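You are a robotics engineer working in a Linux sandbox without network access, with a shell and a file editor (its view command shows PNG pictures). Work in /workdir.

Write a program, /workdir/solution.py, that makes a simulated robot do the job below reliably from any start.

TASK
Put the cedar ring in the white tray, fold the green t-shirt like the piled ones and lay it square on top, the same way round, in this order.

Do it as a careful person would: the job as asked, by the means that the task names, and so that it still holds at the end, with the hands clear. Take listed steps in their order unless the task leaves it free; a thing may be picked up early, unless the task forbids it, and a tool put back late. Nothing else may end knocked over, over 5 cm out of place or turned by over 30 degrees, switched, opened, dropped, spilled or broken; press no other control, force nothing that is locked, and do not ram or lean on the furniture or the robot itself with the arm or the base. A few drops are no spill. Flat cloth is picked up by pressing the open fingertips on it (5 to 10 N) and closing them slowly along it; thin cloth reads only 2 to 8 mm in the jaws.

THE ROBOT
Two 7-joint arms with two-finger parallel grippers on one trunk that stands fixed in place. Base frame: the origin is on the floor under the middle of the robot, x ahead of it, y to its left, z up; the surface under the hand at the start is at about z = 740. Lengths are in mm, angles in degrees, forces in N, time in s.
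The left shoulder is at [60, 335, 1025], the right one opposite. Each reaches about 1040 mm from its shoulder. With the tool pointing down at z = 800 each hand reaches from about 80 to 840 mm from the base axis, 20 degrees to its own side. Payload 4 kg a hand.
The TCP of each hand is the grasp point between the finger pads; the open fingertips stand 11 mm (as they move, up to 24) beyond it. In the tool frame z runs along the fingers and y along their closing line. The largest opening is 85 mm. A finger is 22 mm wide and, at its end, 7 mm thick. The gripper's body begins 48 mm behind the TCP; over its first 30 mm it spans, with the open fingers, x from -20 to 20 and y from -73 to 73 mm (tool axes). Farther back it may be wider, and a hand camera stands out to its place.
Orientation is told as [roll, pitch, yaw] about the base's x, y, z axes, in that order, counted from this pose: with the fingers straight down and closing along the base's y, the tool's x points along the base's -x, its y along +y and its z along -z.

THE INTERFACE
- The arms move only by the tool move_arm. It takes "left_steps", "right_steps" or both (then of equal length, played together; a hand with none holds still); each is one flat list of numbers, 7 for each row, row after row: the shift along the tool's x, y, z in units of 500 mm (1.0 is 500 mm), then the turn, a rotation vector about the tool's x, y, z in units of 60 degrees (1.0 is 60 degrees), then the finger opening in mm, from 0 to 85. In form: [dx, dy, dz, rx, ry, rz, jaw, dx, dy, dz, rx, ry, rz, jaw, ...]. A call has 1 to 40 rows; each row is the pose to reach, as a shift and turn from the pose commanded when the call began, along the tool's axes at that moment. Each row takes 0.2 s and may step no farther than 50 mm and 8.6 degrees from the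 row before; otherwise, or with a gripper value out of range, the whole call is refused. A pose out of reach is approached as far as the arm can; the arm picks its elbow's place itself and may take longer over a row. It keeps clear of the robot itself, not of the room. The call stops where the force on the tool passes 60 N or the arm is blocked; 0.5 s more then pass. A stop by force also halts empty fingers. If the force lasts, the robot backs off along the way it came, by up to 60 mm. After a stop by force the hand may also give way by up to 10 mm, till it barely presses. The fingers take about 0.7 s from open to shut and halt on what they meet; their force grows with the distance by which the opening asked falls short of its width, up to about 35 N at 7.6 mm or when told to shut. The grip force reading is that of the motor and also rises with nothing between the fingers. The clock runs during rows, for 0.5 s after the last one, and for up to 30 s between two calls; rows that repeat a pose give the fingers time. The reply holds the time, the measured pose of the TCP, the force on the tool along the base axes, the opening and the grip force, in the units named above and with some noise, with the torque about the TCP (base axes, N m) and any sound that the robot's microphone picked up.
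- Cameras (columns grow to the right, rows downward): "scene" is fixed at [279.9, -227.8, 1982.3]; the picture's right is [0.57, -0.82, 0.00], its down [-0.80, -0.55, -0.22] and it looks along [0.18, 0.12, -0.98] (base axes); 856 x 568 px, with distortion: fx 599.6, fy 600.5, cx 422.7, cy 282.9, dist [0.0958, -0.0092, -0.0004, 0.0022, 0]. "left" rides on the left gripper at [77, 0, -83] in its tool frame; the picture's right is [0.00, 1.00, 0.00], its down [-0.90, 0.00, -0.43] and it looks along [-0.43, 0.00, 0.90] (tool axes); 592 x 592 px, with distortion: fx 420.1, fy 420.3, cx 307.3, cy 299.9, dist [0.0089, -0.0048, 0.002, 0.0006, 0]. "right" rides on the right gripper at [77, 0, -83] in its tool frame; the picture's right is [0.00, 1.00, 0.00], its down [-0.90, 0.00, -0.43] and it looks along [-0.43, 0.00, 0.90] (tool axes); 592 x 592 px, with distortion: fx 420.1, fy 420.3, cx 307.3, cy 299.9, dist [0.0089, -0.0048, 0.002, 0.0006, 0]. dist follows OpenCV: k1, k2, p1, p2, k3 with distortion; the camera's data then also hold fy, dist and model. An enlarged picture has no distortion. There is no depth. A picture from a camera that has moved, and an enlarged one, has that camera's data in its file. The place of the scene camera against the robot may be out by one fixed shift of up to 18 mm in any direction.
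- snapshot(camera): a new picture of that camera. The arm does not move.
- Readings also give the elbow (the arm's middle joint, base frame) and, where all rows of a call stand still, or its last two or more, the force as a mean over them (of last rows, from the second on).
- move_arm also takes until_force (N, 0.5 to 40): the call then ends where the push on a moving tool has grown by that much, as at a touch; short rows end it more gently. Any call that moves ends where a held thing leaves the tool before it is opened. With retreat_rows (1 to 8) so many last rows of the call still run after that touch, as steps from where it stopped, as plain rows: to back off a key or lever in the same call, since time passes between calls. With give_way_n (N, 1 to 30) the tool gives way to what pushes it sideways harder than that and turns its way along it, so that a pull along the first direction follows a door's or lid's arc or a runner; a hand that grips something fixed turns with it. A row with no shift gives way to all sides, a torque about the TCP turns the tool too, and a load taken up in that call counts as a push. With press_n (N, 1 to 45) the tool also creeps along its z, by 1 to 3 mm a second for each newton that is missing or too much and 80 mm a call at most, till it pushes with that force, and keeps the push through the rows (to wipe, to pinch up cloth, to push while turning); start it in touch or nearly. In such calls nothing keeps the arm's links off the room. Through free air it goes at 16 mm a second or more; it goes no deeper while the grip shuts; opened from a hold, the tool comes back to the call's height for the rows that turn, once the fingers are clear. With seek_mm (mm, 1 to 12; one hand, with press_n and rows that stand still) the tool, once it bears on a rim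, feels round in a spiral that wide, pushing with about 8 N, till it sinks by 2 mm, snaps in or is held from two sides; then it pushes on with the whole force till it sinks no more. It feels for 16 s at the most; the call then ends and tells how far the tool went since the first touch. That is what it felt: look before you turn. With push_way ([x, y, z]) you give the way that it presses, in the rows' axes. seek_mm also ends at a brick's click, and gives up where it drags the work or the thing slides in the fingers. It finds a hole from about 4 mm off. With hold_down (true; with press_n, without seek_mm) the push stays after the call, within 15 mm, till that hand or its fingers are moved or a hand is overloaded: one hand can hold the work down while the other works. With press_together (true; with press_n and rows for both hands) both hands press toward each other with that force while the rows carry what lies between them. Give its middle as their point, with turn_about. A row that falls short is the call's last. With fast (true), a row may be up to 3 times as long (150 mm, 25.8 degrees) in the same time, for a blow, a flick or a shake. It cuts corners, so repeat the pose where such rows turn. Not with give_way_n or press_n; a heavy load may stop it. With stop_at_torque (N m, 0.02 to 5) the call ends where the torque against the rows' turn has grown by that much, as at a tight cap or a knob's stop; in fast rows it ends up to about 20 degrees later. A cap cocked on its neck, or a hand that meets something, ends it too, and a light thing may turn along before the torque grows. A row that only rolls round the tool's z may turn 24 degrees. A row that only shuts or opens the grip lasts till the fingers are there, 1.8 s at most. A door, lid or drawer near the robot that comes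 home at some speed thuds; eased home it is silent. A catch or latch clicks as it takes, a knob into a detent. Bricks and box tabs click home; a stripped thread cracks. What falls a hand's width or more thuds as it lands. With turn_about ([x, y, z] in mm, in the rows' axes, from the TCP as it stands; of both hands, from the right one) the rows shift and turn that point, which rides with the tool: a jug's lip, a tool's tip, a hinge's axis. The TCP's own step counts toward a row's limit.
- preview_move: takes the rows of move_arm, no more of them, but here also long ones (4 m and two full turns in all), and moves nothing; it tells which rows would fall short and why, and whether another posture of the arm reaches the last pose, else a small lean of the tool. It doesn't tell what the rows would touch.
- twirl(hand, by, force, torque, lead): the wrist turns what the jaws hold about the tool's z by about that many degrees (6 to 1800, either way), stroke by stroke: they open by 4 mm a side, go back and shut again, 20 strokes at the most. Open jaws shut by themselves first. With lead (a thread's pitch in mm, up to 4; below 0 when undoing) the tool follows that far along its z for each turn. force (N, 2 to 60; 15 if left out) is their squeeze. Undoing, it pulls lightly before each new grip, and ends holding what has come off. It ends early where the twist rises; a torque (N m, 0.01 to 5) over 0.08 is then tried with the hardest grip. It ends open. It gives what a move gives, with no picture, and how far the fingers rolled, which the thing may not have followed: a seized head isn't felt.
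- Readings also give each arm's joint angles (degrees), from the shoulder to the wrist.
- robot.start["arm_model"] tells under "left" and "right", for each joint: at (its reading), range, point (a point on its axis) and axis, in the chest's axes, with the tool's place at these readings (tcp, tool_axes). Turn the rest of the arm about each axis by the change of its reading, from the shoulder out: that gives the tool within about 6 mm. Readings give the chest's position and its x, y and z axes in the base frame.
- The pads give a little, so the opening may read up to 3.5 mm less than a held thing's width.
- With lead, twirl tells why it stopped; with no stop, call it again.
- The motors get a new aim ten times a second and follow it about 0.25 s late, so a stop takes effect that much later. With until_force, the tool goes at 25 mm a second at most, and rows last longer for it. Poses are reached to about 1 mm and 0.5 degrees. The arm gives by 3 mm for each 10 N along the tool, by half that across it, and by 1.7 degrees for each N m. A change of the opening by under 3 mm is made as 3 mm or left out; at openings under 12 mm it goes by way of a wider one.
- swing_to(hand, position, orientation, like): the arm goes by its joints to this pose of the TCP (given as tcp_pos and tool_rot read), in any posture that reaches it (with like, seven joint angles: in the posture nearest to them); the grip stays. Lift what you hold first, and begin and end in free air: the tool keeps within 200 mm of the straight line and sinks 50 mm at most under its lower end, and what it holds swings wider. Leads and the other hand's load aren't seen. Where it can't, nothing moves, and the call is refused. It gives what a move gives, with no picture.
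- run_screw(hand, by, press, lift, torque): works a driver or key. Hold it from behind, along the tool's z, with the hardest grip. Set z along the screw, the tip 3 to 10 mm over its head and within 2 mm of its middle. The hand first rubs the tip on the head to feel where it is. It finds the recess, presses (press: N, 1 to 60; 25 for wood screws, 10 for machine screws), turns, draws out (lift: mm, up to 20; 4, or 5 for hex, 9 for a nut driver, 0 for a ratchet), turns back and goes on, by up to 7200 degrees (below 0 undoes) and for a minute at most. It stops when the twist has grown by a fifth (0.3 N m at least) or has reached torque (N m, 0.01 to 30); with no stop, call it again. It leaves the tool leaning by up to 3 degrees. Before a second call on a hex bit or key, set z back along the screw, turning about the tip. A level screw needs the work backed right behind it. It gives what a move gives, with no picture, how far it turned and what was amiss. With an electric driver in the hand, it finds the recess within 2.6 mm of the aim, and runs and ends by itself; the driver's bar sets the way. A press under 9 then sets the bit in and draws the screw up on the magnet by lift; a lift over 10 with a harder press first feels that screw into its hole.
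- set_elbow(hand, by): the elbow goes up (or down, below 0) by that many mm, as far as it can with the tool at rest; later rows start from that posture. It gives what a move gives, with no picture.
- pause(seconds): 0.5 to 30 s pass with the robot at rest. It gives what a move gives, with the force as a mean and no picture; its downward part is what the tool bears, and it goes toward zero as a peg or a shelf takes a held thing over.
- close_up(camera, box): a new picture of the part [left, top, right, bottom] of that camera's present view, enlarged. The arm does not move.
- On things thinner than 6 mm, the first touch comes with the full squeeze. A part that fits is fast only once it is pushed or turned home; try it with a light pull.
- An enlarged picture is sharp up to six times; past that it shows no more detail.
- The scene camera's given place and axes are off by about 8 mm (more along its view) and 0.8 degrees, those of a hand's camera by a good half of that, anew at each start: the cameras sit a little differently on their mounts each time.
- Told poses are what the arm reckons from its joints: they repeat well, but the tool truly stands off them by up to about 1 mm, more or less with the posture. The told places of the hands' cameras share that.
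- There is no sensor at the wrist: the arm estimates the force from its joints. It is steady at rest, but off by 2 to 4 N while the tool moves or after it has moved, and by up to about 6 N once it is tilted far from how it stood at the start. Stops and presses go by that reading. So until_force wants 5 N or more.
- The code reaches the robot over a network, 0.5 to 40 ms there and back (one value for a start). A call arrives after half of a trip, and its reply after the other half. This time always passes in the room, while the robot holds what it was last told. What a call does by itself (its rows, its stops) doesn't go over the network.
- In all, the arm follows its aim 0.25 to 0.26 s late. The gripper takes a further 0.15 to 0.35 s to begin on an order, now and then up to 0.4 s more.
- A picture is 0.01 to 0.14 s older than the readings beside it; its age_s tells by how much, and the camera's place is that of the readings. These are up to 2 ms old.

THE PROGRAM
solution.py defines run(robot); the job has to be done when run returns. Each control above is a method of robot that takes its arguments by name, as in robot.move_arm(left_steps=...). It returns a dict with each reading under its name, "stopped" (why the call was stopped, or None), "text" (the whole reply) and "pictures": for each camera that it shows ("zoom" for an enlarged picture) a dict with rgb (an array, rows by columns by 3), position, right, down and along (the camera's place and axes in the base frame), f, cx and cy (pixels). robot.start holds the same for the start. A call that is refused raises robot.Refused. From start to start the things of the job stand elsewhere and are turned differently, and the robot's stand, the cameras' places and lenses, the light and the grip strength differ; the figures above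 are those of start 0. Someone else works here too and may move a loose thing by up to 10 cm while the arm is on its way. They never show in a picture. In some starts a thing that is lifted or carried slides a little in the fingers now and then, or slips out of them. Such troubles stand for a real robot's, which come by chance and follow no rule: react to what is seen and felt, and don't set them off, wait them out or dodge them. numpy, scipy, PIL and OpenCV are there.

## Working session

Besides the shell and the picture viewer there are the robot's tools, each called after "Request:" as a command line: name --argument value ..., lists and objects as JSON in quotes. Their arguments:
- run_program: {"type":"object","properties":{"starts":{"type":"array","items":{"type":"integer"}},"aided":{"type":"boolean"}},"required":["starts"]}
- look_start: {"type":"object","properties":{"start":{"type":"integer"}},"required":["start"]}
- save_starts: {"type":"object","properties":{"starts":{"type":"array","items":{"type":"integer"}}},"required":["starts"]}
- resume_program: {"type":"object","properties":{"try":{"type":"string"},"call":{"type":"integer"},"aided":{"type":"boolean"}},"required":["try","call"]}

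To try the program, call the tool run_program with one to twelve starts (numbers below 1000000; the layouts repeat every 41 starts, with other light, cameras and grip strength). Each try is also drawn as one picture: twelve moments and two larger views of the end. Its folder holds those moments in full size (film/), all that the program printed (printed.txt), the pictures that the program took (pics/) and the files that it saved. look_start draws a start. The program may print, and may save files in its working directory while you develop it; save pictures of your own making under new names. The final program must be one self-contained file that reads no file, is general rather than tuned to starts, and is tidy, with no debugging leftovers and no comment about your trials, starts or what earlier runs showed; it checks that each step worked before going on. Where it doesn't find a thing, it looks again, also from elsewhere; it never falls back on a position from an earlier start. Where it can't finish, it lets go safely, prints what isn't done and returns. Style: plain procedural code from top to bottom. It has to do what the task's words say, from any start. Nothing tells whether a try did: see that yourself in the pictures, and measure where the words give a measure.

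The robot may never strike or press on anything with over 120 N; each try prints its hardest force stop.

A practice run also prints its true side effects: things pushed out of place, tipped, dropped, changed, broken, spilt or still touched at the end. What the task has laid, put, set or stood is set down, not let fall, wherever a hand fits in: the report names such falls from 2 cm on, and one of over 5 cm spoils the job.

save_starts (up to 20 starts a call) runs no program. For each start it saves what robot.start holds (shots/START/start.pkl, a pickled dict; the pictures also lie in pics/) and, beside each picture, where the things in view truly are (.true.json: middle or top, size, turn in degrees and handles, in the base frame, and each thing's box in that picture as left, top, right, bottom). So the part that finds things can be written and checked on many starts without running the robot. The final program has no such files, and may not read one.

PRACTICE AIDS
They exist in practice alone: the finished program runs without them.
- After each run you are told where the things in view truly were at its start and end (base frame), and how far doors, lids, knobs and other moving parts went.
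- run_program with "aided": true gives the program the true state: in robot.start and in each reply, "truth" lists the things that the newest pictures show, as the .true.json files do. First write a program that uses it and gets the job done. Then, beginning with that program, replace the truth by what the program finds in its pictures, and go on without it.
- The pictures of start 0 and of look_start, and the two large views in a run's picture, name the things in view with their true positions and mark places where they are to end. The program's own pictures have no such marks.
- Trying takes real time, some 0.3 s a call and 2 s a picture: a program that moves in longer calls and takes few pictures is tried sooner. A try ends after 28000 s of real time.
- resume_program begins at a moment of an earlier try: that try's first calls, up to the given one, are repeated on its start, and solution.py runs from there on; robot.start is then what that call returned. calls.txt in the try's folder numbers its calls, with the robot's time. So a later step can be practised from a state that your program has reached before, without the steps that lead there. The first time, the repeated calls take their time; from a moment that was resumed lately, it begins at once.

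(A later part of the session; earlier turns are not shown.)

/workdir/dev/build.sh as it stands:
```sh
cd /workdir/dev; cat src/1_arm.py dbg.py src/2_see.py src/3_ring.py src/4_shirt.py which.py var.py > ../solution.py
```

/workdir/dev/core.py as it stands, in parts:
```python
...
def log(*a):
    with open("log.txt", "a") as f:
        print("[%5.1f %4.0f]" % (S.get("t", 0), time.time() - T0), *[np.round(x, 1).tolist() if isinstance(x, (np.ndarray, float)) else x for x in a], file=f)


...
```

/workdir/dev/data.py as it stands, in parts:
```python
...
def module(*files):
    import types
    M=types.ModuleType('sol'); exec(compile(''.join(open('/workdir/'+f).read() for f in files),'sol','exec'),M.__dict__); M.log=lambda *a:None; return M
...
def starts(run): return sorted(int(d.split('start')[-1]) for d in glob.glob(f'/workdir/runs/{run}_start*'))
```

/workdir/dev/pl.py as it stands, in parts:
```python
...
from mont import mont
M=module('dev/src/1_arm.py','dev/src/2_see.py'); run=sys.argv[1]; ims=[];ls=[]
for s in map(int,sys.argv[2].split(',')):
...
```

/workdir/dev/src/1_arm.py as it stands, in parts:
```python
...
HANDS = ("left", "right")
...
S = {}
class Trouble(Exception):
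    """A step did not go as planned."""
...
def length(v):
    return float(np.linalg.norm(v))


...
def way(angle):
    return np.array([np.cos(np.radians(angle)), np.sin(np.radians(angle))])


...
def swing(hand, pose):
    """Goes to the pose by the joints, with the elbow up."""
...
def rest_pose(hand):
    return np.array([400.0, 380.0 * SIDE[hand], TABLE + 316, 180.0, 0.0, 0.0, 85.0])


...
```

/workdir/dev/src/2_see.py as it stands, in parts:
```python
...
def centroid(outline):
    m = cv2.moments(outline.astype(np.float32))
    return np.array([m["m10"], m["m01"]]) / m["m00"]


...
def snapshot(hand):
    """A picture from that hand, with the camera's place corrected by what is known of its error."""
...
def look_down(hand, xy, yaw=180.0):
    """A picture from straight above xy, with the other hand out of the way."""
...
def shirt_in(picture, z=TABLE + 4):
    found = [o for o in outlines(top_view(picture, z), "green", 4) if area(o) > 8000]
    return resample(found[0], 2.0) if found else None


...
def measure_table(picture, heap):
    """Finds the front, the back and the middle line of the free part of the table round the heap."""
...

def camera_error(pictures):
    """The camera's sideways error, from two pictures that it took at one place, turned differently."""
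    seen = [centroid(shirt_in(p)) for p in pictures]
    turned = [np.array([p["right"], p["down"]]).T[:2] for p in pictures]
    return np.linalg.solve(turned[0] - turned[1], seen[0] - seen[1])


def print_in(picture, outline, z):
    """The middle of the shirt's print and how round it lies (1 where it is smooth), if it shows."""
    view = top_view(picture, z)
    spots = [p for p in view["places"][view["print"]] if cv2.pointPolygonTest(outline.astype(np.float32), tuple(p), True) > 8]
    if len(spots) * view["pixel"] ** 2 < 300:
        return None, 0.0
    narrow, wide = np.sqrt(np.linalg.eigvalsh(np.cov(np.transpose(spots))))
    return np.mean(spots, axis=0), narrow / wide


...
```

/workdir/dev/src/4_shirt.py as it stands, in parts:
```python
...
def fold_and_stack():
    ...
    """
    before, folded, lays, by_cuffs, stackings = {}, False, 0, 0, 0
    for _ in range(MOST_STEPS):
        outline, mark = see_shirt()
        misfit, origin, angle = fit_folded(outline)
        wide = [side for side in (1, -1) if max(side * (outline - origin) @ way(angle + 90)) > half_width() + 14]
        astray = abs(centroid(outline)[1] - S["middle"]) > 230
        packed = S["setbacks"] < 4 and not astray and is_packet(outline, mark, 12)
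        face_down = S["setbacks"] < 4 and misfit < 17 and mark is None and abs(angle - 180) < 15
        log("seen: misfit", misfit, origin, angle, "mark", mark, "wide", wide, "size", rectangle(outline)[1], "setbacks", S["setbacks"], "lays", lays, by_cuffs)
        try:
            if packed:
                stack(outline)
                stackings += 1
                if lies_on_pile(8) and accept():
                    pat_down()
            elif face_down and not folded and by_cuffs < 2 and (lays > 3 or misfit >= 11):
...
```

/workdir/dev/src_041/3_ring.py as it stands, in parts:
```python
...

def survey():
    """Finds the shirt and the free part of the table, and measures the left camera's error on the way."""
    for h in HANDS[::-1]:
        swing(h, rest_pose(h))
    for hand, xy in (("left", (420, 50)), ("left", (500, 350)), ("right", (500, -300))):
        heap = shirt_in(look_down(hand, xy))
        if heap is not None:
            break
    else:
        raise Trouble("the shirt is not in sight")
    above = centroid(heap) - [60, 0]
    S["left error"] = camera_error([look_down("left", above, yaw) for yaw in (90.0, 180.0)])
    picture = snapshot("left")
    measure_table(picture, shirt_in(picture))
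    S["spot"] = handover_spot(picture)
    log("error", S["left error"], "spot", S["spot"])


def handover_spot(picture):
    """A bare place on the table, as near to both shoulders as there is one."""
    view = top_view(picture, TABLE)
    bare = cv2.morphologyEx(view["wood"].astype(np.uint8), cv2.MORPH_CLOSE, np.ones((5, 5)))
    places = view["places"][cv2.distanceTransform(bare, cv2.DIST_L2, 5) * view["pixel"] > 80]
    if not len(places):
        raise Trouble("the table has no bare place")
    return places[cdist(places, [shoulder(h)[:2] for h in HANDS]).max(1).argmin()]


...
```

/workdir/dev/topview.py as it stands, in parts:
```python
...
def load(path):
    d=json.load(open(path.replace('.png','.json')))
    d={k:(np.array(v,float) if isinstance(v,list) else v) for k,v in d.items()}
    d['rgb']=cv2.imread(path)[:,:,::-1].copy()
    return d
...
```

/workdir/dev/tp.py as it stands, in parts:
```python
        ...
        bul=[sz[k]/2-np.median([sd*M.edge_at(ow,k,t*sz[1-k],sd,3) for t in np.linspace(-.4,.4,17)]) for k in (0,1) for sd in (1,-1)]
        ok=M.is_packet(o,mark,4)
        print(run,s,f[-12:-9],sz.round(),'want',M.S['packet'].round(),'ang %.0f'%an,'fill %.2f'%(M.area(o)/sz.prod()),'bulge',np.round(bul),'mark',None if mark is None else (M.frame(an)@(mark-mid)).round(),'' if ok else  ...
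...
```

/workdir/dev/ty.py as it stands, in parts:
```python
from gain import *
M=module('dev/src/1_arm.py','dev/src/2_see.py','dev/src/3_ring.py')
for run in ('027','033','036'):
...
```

View /workdir/dev/t.png

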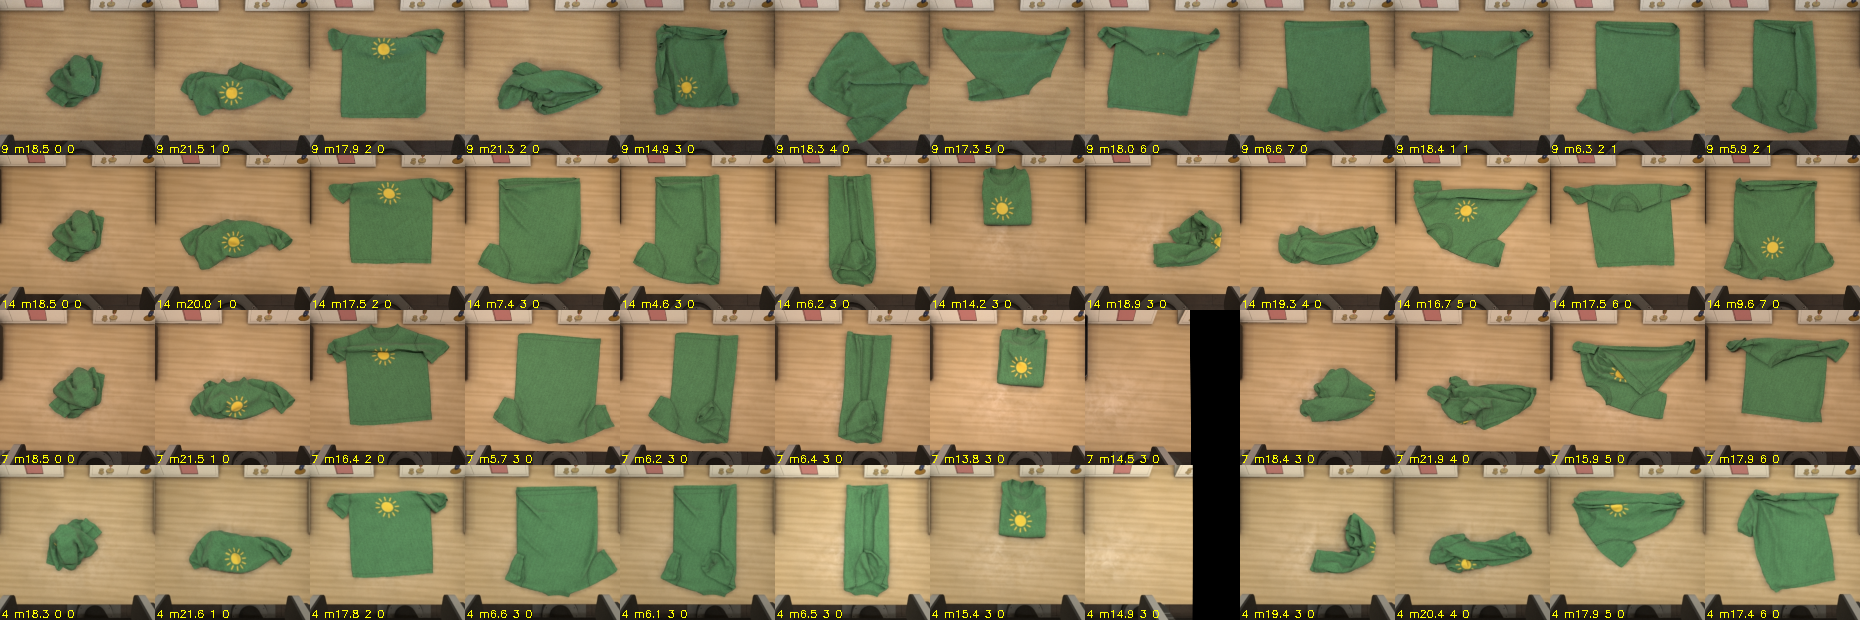

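```bash
cd /workdir/dev; sed -i 's/is_packet(o,mark,4)/is_packet(o,mark,12)/' tp.py; python tp.py 043 | cut -c1-150
```

```text
043 0 125 [236. 179.] want [225. 185.] ang 2 fill 0.90 bulge [12.  1.  2.  1.] mark [-49.   1.] 
043 0 144 [238. 197.] want [225. 185.] ang 0 fill 0.87 bulge [ 8. -0.  8.  3.] mark [-50.   2.] 
043 0 155 [183. 266.] want [225. 185.] ang 45 fill 0.73 bulge [ 4. 16. 27.  8.] mark None REJECT
043 0 240 [229. 187.] want [225. 185.] ang 3 fill 0.89 bulge [17.  1.  4.  1.] mark [-50.  -0.] 
043 2 129 [216. 184.] want [221. 184.] ang -4 fill 0.89 bulge [12.  1.  3.  2.] mark [-49.   3.] 
043 2 149 [231. 202.] want [221. 184.] ang 0 fill 0.87 bulge [11.  3.  3.  5.] mark [-51.   3.] 
043 3 131 [233. 187.] want [223. 185.] ang -1 fill 0.90 bulge [10.  1.  3.  1.] mark [-45.   4.] 
043 3 151 [249. 204.] want [223. 185.] ang 3 fill 0.87 bulge [8. 4. 5. 4.] mark [-47.   3.] 
043 3 162 [174. 268.] want [223. 185.] ang 37 fill 0.65 bulge [18.  8. 30.  1.] mark None REJECT
043 3 267 [226. 199.] want [223. 185.] ang -4 fill 0.88 bulge [12.  6.  3.  2.] mark [-53.  -4.] 
043 4 129 [221. 181.] want [222. 185.] ang -3 fill 0.91 bulge [5. 2. 1. 2.] mark [-47.  10.] 
043 4 152 [242. 200.] want [222. 185.] ang 2 fill 0.88 bulge [11.  4.  4.  3.] mark [-57.  11.] 
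043 4 287 [221. 179.] want [222. 185.] ang 2 fill 0.91 bulge [10.  1.  2.  1.] mark [-52.  -0.] 
043 6 126 [217. 181.] want [222. 182.] ang 1 fill 0.91 bulge [8. 1. 4. 1.] mark [-46.  10.] 
043 6 146 [236. 201.] want [222. 182.] ang 3 fill 0.87 bulge [ 9.  3. 12.  1.] mark [-50.  11.] 
043 7 127 [224. 184.] want [223. 184.] ang -4 fill 0.94 bulge [4. 1. 1. 1.] mark [-41.   1.] 
043 7 146 [249. 199.] want [223. 184.] ang -1 fill 0.91 bulge [9. 1. 5. 3.] mark [-49.  -0.] 
043 7 157 [263. 208.] want [223. 184.] ang -45 fill 0.71 bulge [12. 17.  7. 15.] mark None REJECT
043 7 281 [235. 188.] want [223. 184.] ang 1 fill 0.90 bulge [7. 3. 4. 1.] mark [-38.  14.] 
043 8 127 [225. 179.] want [221. 182.] ang 7 fill 0.91 bulge [11.  1.  1.  1.] mark [-41.  10.] 
043 8 147 [239. 195.] want [221. 182.] ang -3 fill 0.89 bulge [10.  3.  4.  2.] mark [-44.   9.] 
043 8 158 [271. 186.] want [221. 182.] ang -42 fill 0.66 bulge [ 7. 45.  7. 23.] mark None REJECT
043 8 263 [217. 174.] want [221. 182.] ang 7 fill 0.91 bulge [13.  1.  1.  2.] mark [-50.  -0.] 
043 8 294 [232. 188.] want [221. 182.] ang 0 fill 0.89 bulge [10.  2.  3.  2.] mark [-56.   2.] 
043 9 203 [234. 181.] want [226. 187.] ang 4 fill 0.90 bulge [9. 2. 5. 3.] mark [-41.  -4.] 
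043 9 221 [254. 207.] want [226. 187.] ang 0 fill 0.85 bulge [14.  2. 10.  5.] mark [-46.  -9.] 
043 11 127 [232. 177.] want [224. 185.] ang 1 fill 0.90 bulge [20.  1.  1.  2.] mark [-53.   8.] 
043 11 147 [245. 196.] want [224. 185.] ang -2 fill 0.85 bulge [16.  2.  6.  3.] mark [-56.   9.] 
043 11 159 [211. 256.] want [224. 185.] ang 44 fill 0.73 bulge [ 4. 14. 29.  4.] mark None REJECT
043 11 201 [241. 189.] want [224. 185.] ang 33 fill 0.70 bulge [21.  9.  8. 19.] mark None REJECT
043 13 124 [242. 181.] want [225. 185.] ang 0 fill 0.89 bulge [16.  2.  2.  5.] mark [-39.  10.] 
043 13 143 [259. 197.] want [225. 185.] ang 3 fill 0.84 bulge [15.  3.  3.  3.] mark [-45.   8.] REJECT
043 13 155 [202. 275.] want [225. 185.] ang 19 fill 0.65 bulge [37.  2. 29. 17.] mark None REJECT
043 14 126 [231. 190.] want [224. 185.] ang 4 fill 0.90 bulge [7. 3. 2. 2.] mark [-45.  20.] REJECT
043 14 250 [229. 187.] want [224. 185.] ang 3 fill 0.89 bulge [20.  1.  2.  1.] mark [-58.  -3.] 
043 14 267 [234. 208.] want [224. 185.] ang 3 fill 0.88 bulge [ 7.  2. 10.  2.] mark [-56.  -7.] 
043 14 278 [184. 263.] want [224. 185.] ang 40 fill 0.74 bulge [ 6. 17. 31.  5.] mark None REJECT
043 23 126 [224. 186.] want [224. 186.] ang 0 fill 0.91 bulge [10.  2.  2.  2.] mark [-44.  10.] 
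043 23 145 [240. 207.] want [224. 186.] ang -1 fill 0.89 bulge [8. 2. 3. 4.] mark [-50.  10.] 
043 23 156 [196. 271.] want [224. 186.] ang 37 fill 0.72 bulge [ 7. 14. 32. 15.] mark None REJECT
043 23 261 [233. 184.] want [224. 186.] ang 3 fill 0.90 bulge [8. 3. 2. 2.] mark [-41.   4.] 
```

View /workdir/dev/t.png

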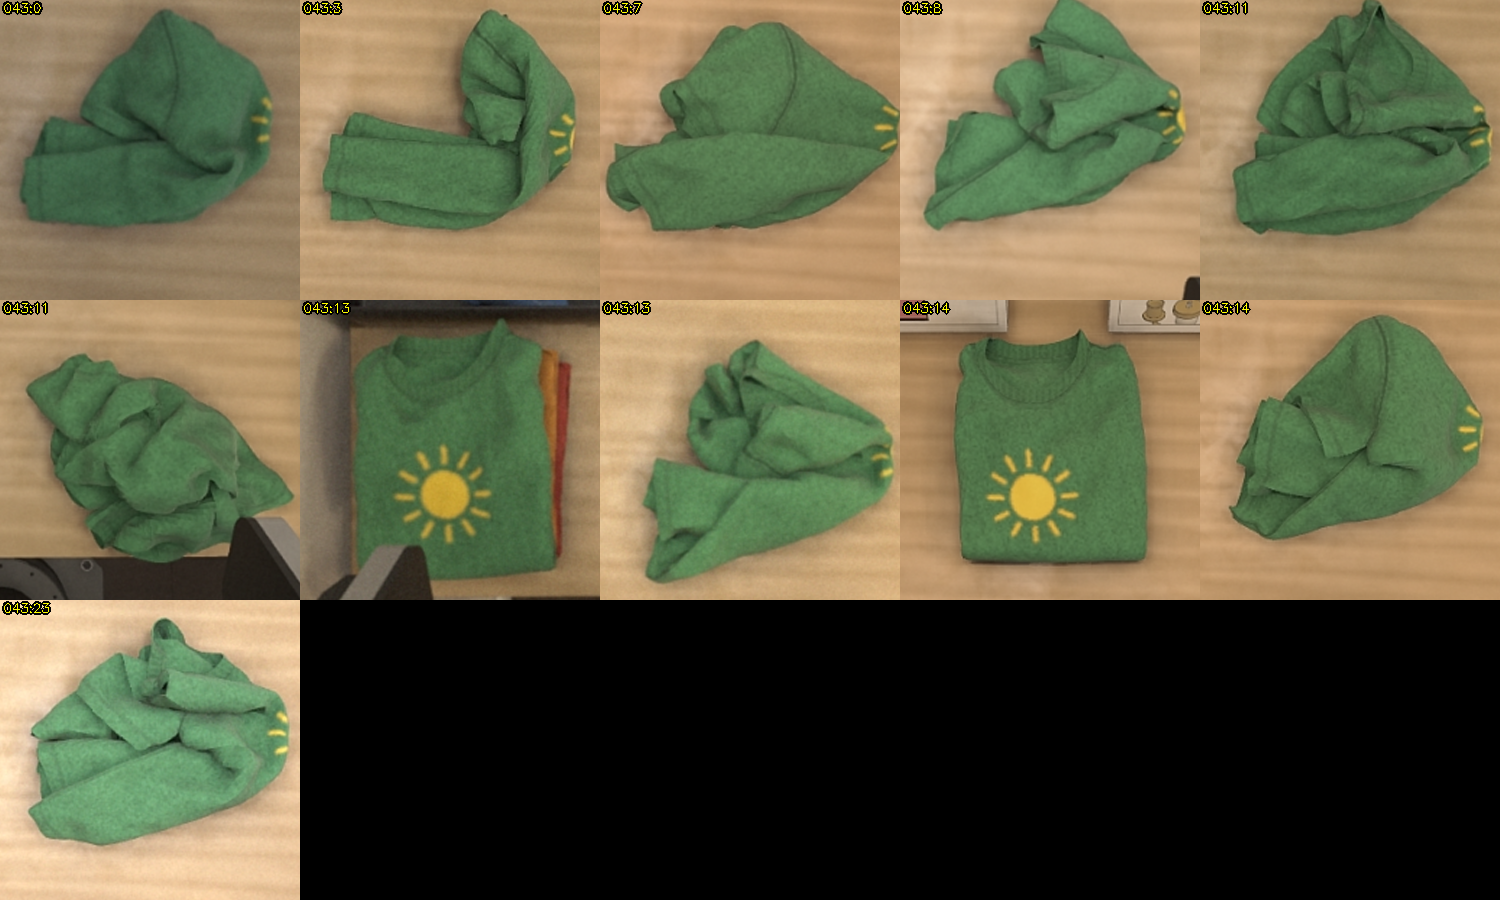

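```bash
cd /workdir/dev; python - <<'E'
s=open('src/4_shirt.py').read()
s=s.replace('misfit < 17 and mark is None','misfit < 14.5 and mark is None')
open('src/4_shirt.py','w').write(s)
s=open('src/2_see.py').read()
old=s[s.index('def camera_error'):s.index('def print_in')]
new='''def camera_error(pictures):
    """The camera's sideways error, from two pictures of the shirt that it took at one place, turned differently."""
    seen = [shirt_in(p) for p in pictures]
    if any(outline is None for outline in seen):
        return None
    turned = [np.array([p["right"], p["down"]]).T[:2] for p in pictures]
    return np.linalg.solve(turned[0] - turned[1], centroid(seen[0]) - centroid(seen[1]))


'''
open('src/2_see.py','w').write(s.replace(old,new))
s=open('src/3_ring.py').read()
old=s[s.index('def survey'):s.index('def handover_spot')]
new='''def find_heap():
    for hand, xy in (("left", (420, 50)), ("left", (500, 350)), ("right", (500, -300))):
        heap = shirt_in(look_down(hand, xy))
        if heap is not None:
            return heap
    raise Trouble("the shirt is not in sight")


def survey():
    """Finds the shirt and the free part of the table, and measures the left camera's error on the way."""
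    for h in HANDS[::-1]:
        swing(h, rest_pose(h))
    for _ in range(3):
        heap = find_heap()
        error = camera_error([look_down("left", centroid(heap) - [60, 0], yaw) for yaw in (90.0, 180.0)])
        if error is not None and length(error) < 25:
            S["left error"] = error
            break
    picture = snapshot("left")
    measure_table(picture, heap)
    S["spot"] = handover_spot(picture)
    log("error", S.get("left error"), "spot", S["spot"])


'''
open('src/3_ring.py','w').write(s.replace(old,new))
E
cat > var.py <<'E'


def accept():
    return True


def variant(robot):
    global MOST_STEPS
    MOST_STEPS = 24
E
cat > ce.py <<'E'
from gain import *
M=module('dev/src/1_arm.py','dev/src/2_see.py','dev/src/3_ring.py'); E=[];D=[]
for run in ('027','033','036','041','043'):
  for s in starts(run):
    fs=[f for f in sorted(glob.glob(f'/workdir/runs/{run}_start{s}/pics/*_left.png')) if '000_' not in f]
    ps=[dict(load(f),camera='left') for f in fs[:4]]
    M.S.clear(); o=M.shirt_in(ps[0]); E.append(np.linalg.norm(M.camera_error(ps[1:3])))
    M.measure_table(ps[3],M.shirt_in(ps[3])); a=[M.S[k] for k in ('front','back','middle')]
    M.measure_table(ps[3],o); D.append(abs(np.array(a)-[M.S[k] for k in ('front','back','middle')]).max())
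print(np.round(np.sort(E)[-6:],1),np.round(np.sort(D)[-6:],1))
E
python ce.py; cd ..; python dev/final.py; python dev/lint.py; cd dev; timeout 400 python m7.py 13 3 2>&1 | tail -4; awk 'length>150' ../solution.py | wc -l; grep -n "log(\|brief(\|accept\|peek\|variant" ../solution.py
```

```text
[ 8.6  8.6  8.7  9.   9.8 10.5] [0.  0.  0.  0.  0.8 7.4]
1063 lines
13 [0. 0. 0.]
  time 306 113
3 [-100.  100.    0.]
  time 306 113
4
350:    logs, burnt = np.log(rgb + 4), np.clip((rgb[..., 0] - 244) / 8, 0, 1)
```

```bash
cd /workdir; sed -n '/the table and the ring/,/spreading the shirt/p' solution.py; sed -n '/^def lies_on_pile/,$p' solution.py
```

```text
# ---------------------------------------------------------------- the table and the ring

def find_heap():
    for hand, xy in (("left", (420, 50)), ("left", (500, 350)), ("right", (500, -300))):
        heap = shirt_in(look_down(hand, xy))
        if heap is not None:
            return heap
    raise Trouble("the shirt is not in sight")


def survey():
    """Finds the shirt and the free part of the table, and measures the left camera's error on the way."""
    for h in HANDS[::-1]:
        swing(h, rest_pose(h))
    for _ in range(3):
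        heap = find_heap()
        error = camera_error([look_down("left", centroid(heap) - [60, 0], yaw) for yaw in (90.0, 180.0)])
        if error is not None and length(error) < 25:
            S["left error"] = error
            break
    picture = snapshot("left")
    measure_table(picture, heap)
    S["spot"] = handover_spot(picture)


def handover_spot(picture):
    """A bare place on the table, as near to both shoulders as there is one."""
    view = top_view(picture, TABLE)
    bare = cv2.morphologyEx(view["wood"].astype(np.uint8), cv2.MORPH_CLOSE, np.ones((5, 5)))
    places = view["places"][cv2.distanceTransform(bare, cv2.DIST_L2, 5) * view["pixel"] > 80]
    if not len(places):
        raise Trouble("the table has no bare place")
    return places[cdist(places, [shoulder(h)[:2] for h in HANDS]).max(1).argmin()]


def find(name, finder, first):
    """Looks down on the stretch of the table first mm left of its middle, then on the others, till the finder sees its thing."""
    for forward in (130, 260):
        for aside in sorted((440, 0, -440), key=lambda a: abs(a - first)):
            thing = finder(look_down("left" if aside >= 0 else "right", [S["front"] + forward, S["middle"] + aside]))
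            if thing is not None:
                return thing
    raise Trouble(f"the {name} is not in sight")


def room_in(tray, point):
    """How far the point lies inside the tray's walls, along each of the tray's sides."""
    return tray["size"] / 2 - abs(frame(tray["angle"]) @ (point[:2] - tray["middle"]))


def nearest_hand(point):
    return min(HANDS, key=lambda h: length(point[:2] - shoulder(h)[:2]))


def take_ring(hand, ring, grip):
    """Follows the ring from close above, feels for what it lies on and grips it; gives that height."""
    go({h: at(rest_pose(h)) for h in HANDS if h != hand})
    for _ in range(4):
        pose = grip_pose(hand, ring, *grip)
        go({hand: at(pose, 150, 85)}, {hand: at(pose, 50, 85)}, still([hand]))
        seen = ring_in(snapshot(hand))
        if seen is None:
            raise Trouble("the ring is no longer there")
        moved, ring = length((seen - ring)[:2]), seen
        if moved < 20:
            break
    ground = feel(hand, grip_pose(hand, ring, *grip), 72, 25, 30)
    go({hand: dict(p=np.r_[S[hand][:2], ground + 3 - drawn_back(RING_WIDTH)])}, {hand: dict(jaw=0)})
    if abs(opening(hand) - RING_WIDTH) > 5:
        raise Trouble("the ring is not in the fingers")
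    return ground


def set_ring_down(hand, way_points, height, grip=(90, 0)):
    """Carries the ring at that height and lowers it at the last point till it touches."""
    poses = [grip_pose(hand, np.r_[xy, height], *grip) for xy in way_points]
    go({hand: dict(p=np.r_[S[hand][:2], height])}, *[{hand: at(q)} for q in poses], {hand: at(poses[-1], TABLE + 22 - height)}, still([hand]), step=35)
    go({hand: at(poses[-1], TABLE - 12 - height)}, step=5, until_force=6)
    go({hand: dict(jaw=70), "rows": 2}, {hand: dict(by=[0, 0, 150])})


def hand_over(hand, ring):
    """Brings the ring to the place on the table that both hands reach."""
    ground = take_ring(hand, ring, (90, 0))
    set_ring_down(hand, [[S["front"] + 85, ring[1] - SIDE[hand] * 150], S["spot"]], ground + 20)


def bring_to_tray(hand, ring, tray):
    """Sets the ring down near the tray's middle; next to a wall of the tray the fingers close along that wall."""
    room = room_in(tray, ring)
    grip = (tray["angle"], 90 * np.sign(room[1])) if abs(room[1]) < 85 and room[1] < room[0] else (90, 0)
    beside, within = [tray["middle"] - [20, SIDE[hand] * across] @ frame(tray["angle"]) for across in (tray["size"][1] / 2 + 50, 25)]
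    height = take_ring(hand, ring, grip) + 20
    if room.min() > 8:
        set_ring_down(hand, [within], height, grip)
    else:
        set_ring_down(hand, [beside, within], max(height, TABLE + 72), grip)


def put_ring_in_tray():
    """Where one hand does not reach both the ring and the tray, the ring changes hands on the table.

    A ring that has slipped into the tray is taken again and set down, if the fingers have room there.
    """
    tray, aside, slipped, retakes = find("tray", tray_in, -440), 440, False, 0
    for _ in range(10):
        try:
            ring = find("ring", ring_in, aside)
            aside, hand = ring[1] - S["middle"], nearest_hand(tray["middle"])
            if length((ring - shoulder(hand))[:2]) > 700 and nearest_hand(ring) != hand:
                hand = nearest_hand(ring)
                hand_over(hand, ring)
            else:
                tray = find("tray", tray_in, tray["middle"][1] - S["middle"])
                room = room_in(tray, ring)
                if room.min() > 8:
                    if not slipped or room.max() < 85 or retakes == 2:
                        return
                    retakes += 1
                bring_to_tray(hand, ring, tray)
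            aside, slipped = S[hand][1] - S["middle"], False
        except Trouble as trouble:
            print("Setback:", trouble)
            slipped = True
            for h in HANDS:
                if holds(h) and S[h][2] > TABLE + 55 and "left the tool" not in str(trouble):
                    set_ring_down(h, [S["spot"]], S[h][2])
            back_off()
    raise Trouble("the ring is not in the tray")


def measure_pile():
    """Feels how high the pile is and measures its top shirt, whose rounded edges reach a little beyond its face."""
    S["pile top"] = TABLE + 40
    middle = find("pile", pile_in, 440)["middle"]
    hand = nearest_hand(middle)
    pose = grip_pose(hand, np.r_[middle, TABLE], 90)
    go({hand: at(pose, 200, 40)})
    S["pile top"] = feel(hand, pose, 40, 100, 0)
    go({hand: at(pose, 200, 40)})
    S["pile"] = find("pile", pile_in, middle[1] - S["middle"])
    S["packet"] = S["pile"]["size"] + [12, 10]
    if abs(S["pile"]["angle"]) > 45:
        raise Trouble("the pile is turned too far for the arms")


# ---------------------------------------------------------------- spreading the shirt
def lies_on_pile(slack=0.0):
    """Whether the shirt lies smooth and square on the pile, with each of its edges near the pile's."""
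    pile, z = S["pile"], S["pile top"] + 15
    picture = look_down("left", pile["middle"])
    outline = shirt_in(picture, z)
    if outline is None:
        return False
    own = (outline - pile["middle"]) @ frame(pile["angle"]).T
    misses = np.r_[own.max(0), -own.min(0)] - np.tile(S["packet"] / 2, 2)
    mark, roundness = print_in(picture, outline, z + 15)
    return is_packet(outline, mark, slack) and roundness > 0.82 - slack / 50 and max(abs(misses)) < 20 + slack and abs(rectangle(own)[2]) < 8


def fold_and_stack():
    """Looks at the shirt and does what it needs next, till it lies on the pile.

    A shirt that has been laid out many times may be twisted, and is hung by its cuffs before it is folded.
    """
    before, folded, lays, by_cuffs, stackings = {}, False, 0, 0, 0
    for _ in range(MOST_STEPS):
        outline, mark = see_shirt()
        misfit, origin, angle = fit_folded(outline)
        wide = [side for side in (1, -1) if max(side * (outline - origin) @ way(angle + 90)) > half_width() + 14]
        astray = abs(centroid(outline)[1] - S["middle"]) > 230
        packed = S["setbacks"] < 4 and not astray and is_packet(outline, mark, 12)
        face_down = S["setbacks"] < 4 and misfit < 14.5 and mark is None and abs(angle - 180) < 15
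        try:
            if packed:
                stack(outline)
                stackings += 1
                if lies_on_pile(8):
                    pat_down()
            elif face_down and not folded and by_cuffs < 2 and (lays > 3 or misfit >= 11):
                lay_by_cuffs(outline, origin, angle)
                before, lays, by_cuffs = {}, 1, by_cuffs + 1
            elif face_down and misfit < (13 if folded else 11):
                if wide:
                    fold_side(outline, origin, angle, wide[0])
                else:
                    fold_collar(outline)
                before, folded = {}, True
            elif astray or folded or S["setbacks"] > 4:
                start_afresh(outline, mark)
                before, folded, lays, by_cuffs = {}, False, 3, 0
            else:
                before, lays = spread(outline, mark, before), lays + 1
            S["setbacks"] = 0
        except Trouble as trouble:
            print("Setback:", trouble)
            S["setbacks"] += 1
            put_down()
        if packed and lies_on_pile():
            return
        if stackings == 3:
            break
    raise Trouble("the shirt does not come out neat")


def run(robot):
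    S.clear()
    S.update({h: np.array([0, 0, 0, 180.0, 0, 0, 85.0]) for h in HANDS}, robot=robot, setbacks=0)
    note(robot.start, HANDS)
    to_do = ["putting the ring in the tray", "folding the shirt and laying it on the pile"]
    try:
        survey()
        put_ring_in_tray()
        to_do.pop(0)
        measure_pile()
        fold_and_stack()
    except (Trouble, robot.Refused) as trouble:
        print(f"Not done: {', '.join(to_do)} ({trouble})")
        back_off()
```

```bash
cd /workdir; cp solution.py dev/final_044.py
```

```text
(no output)
```

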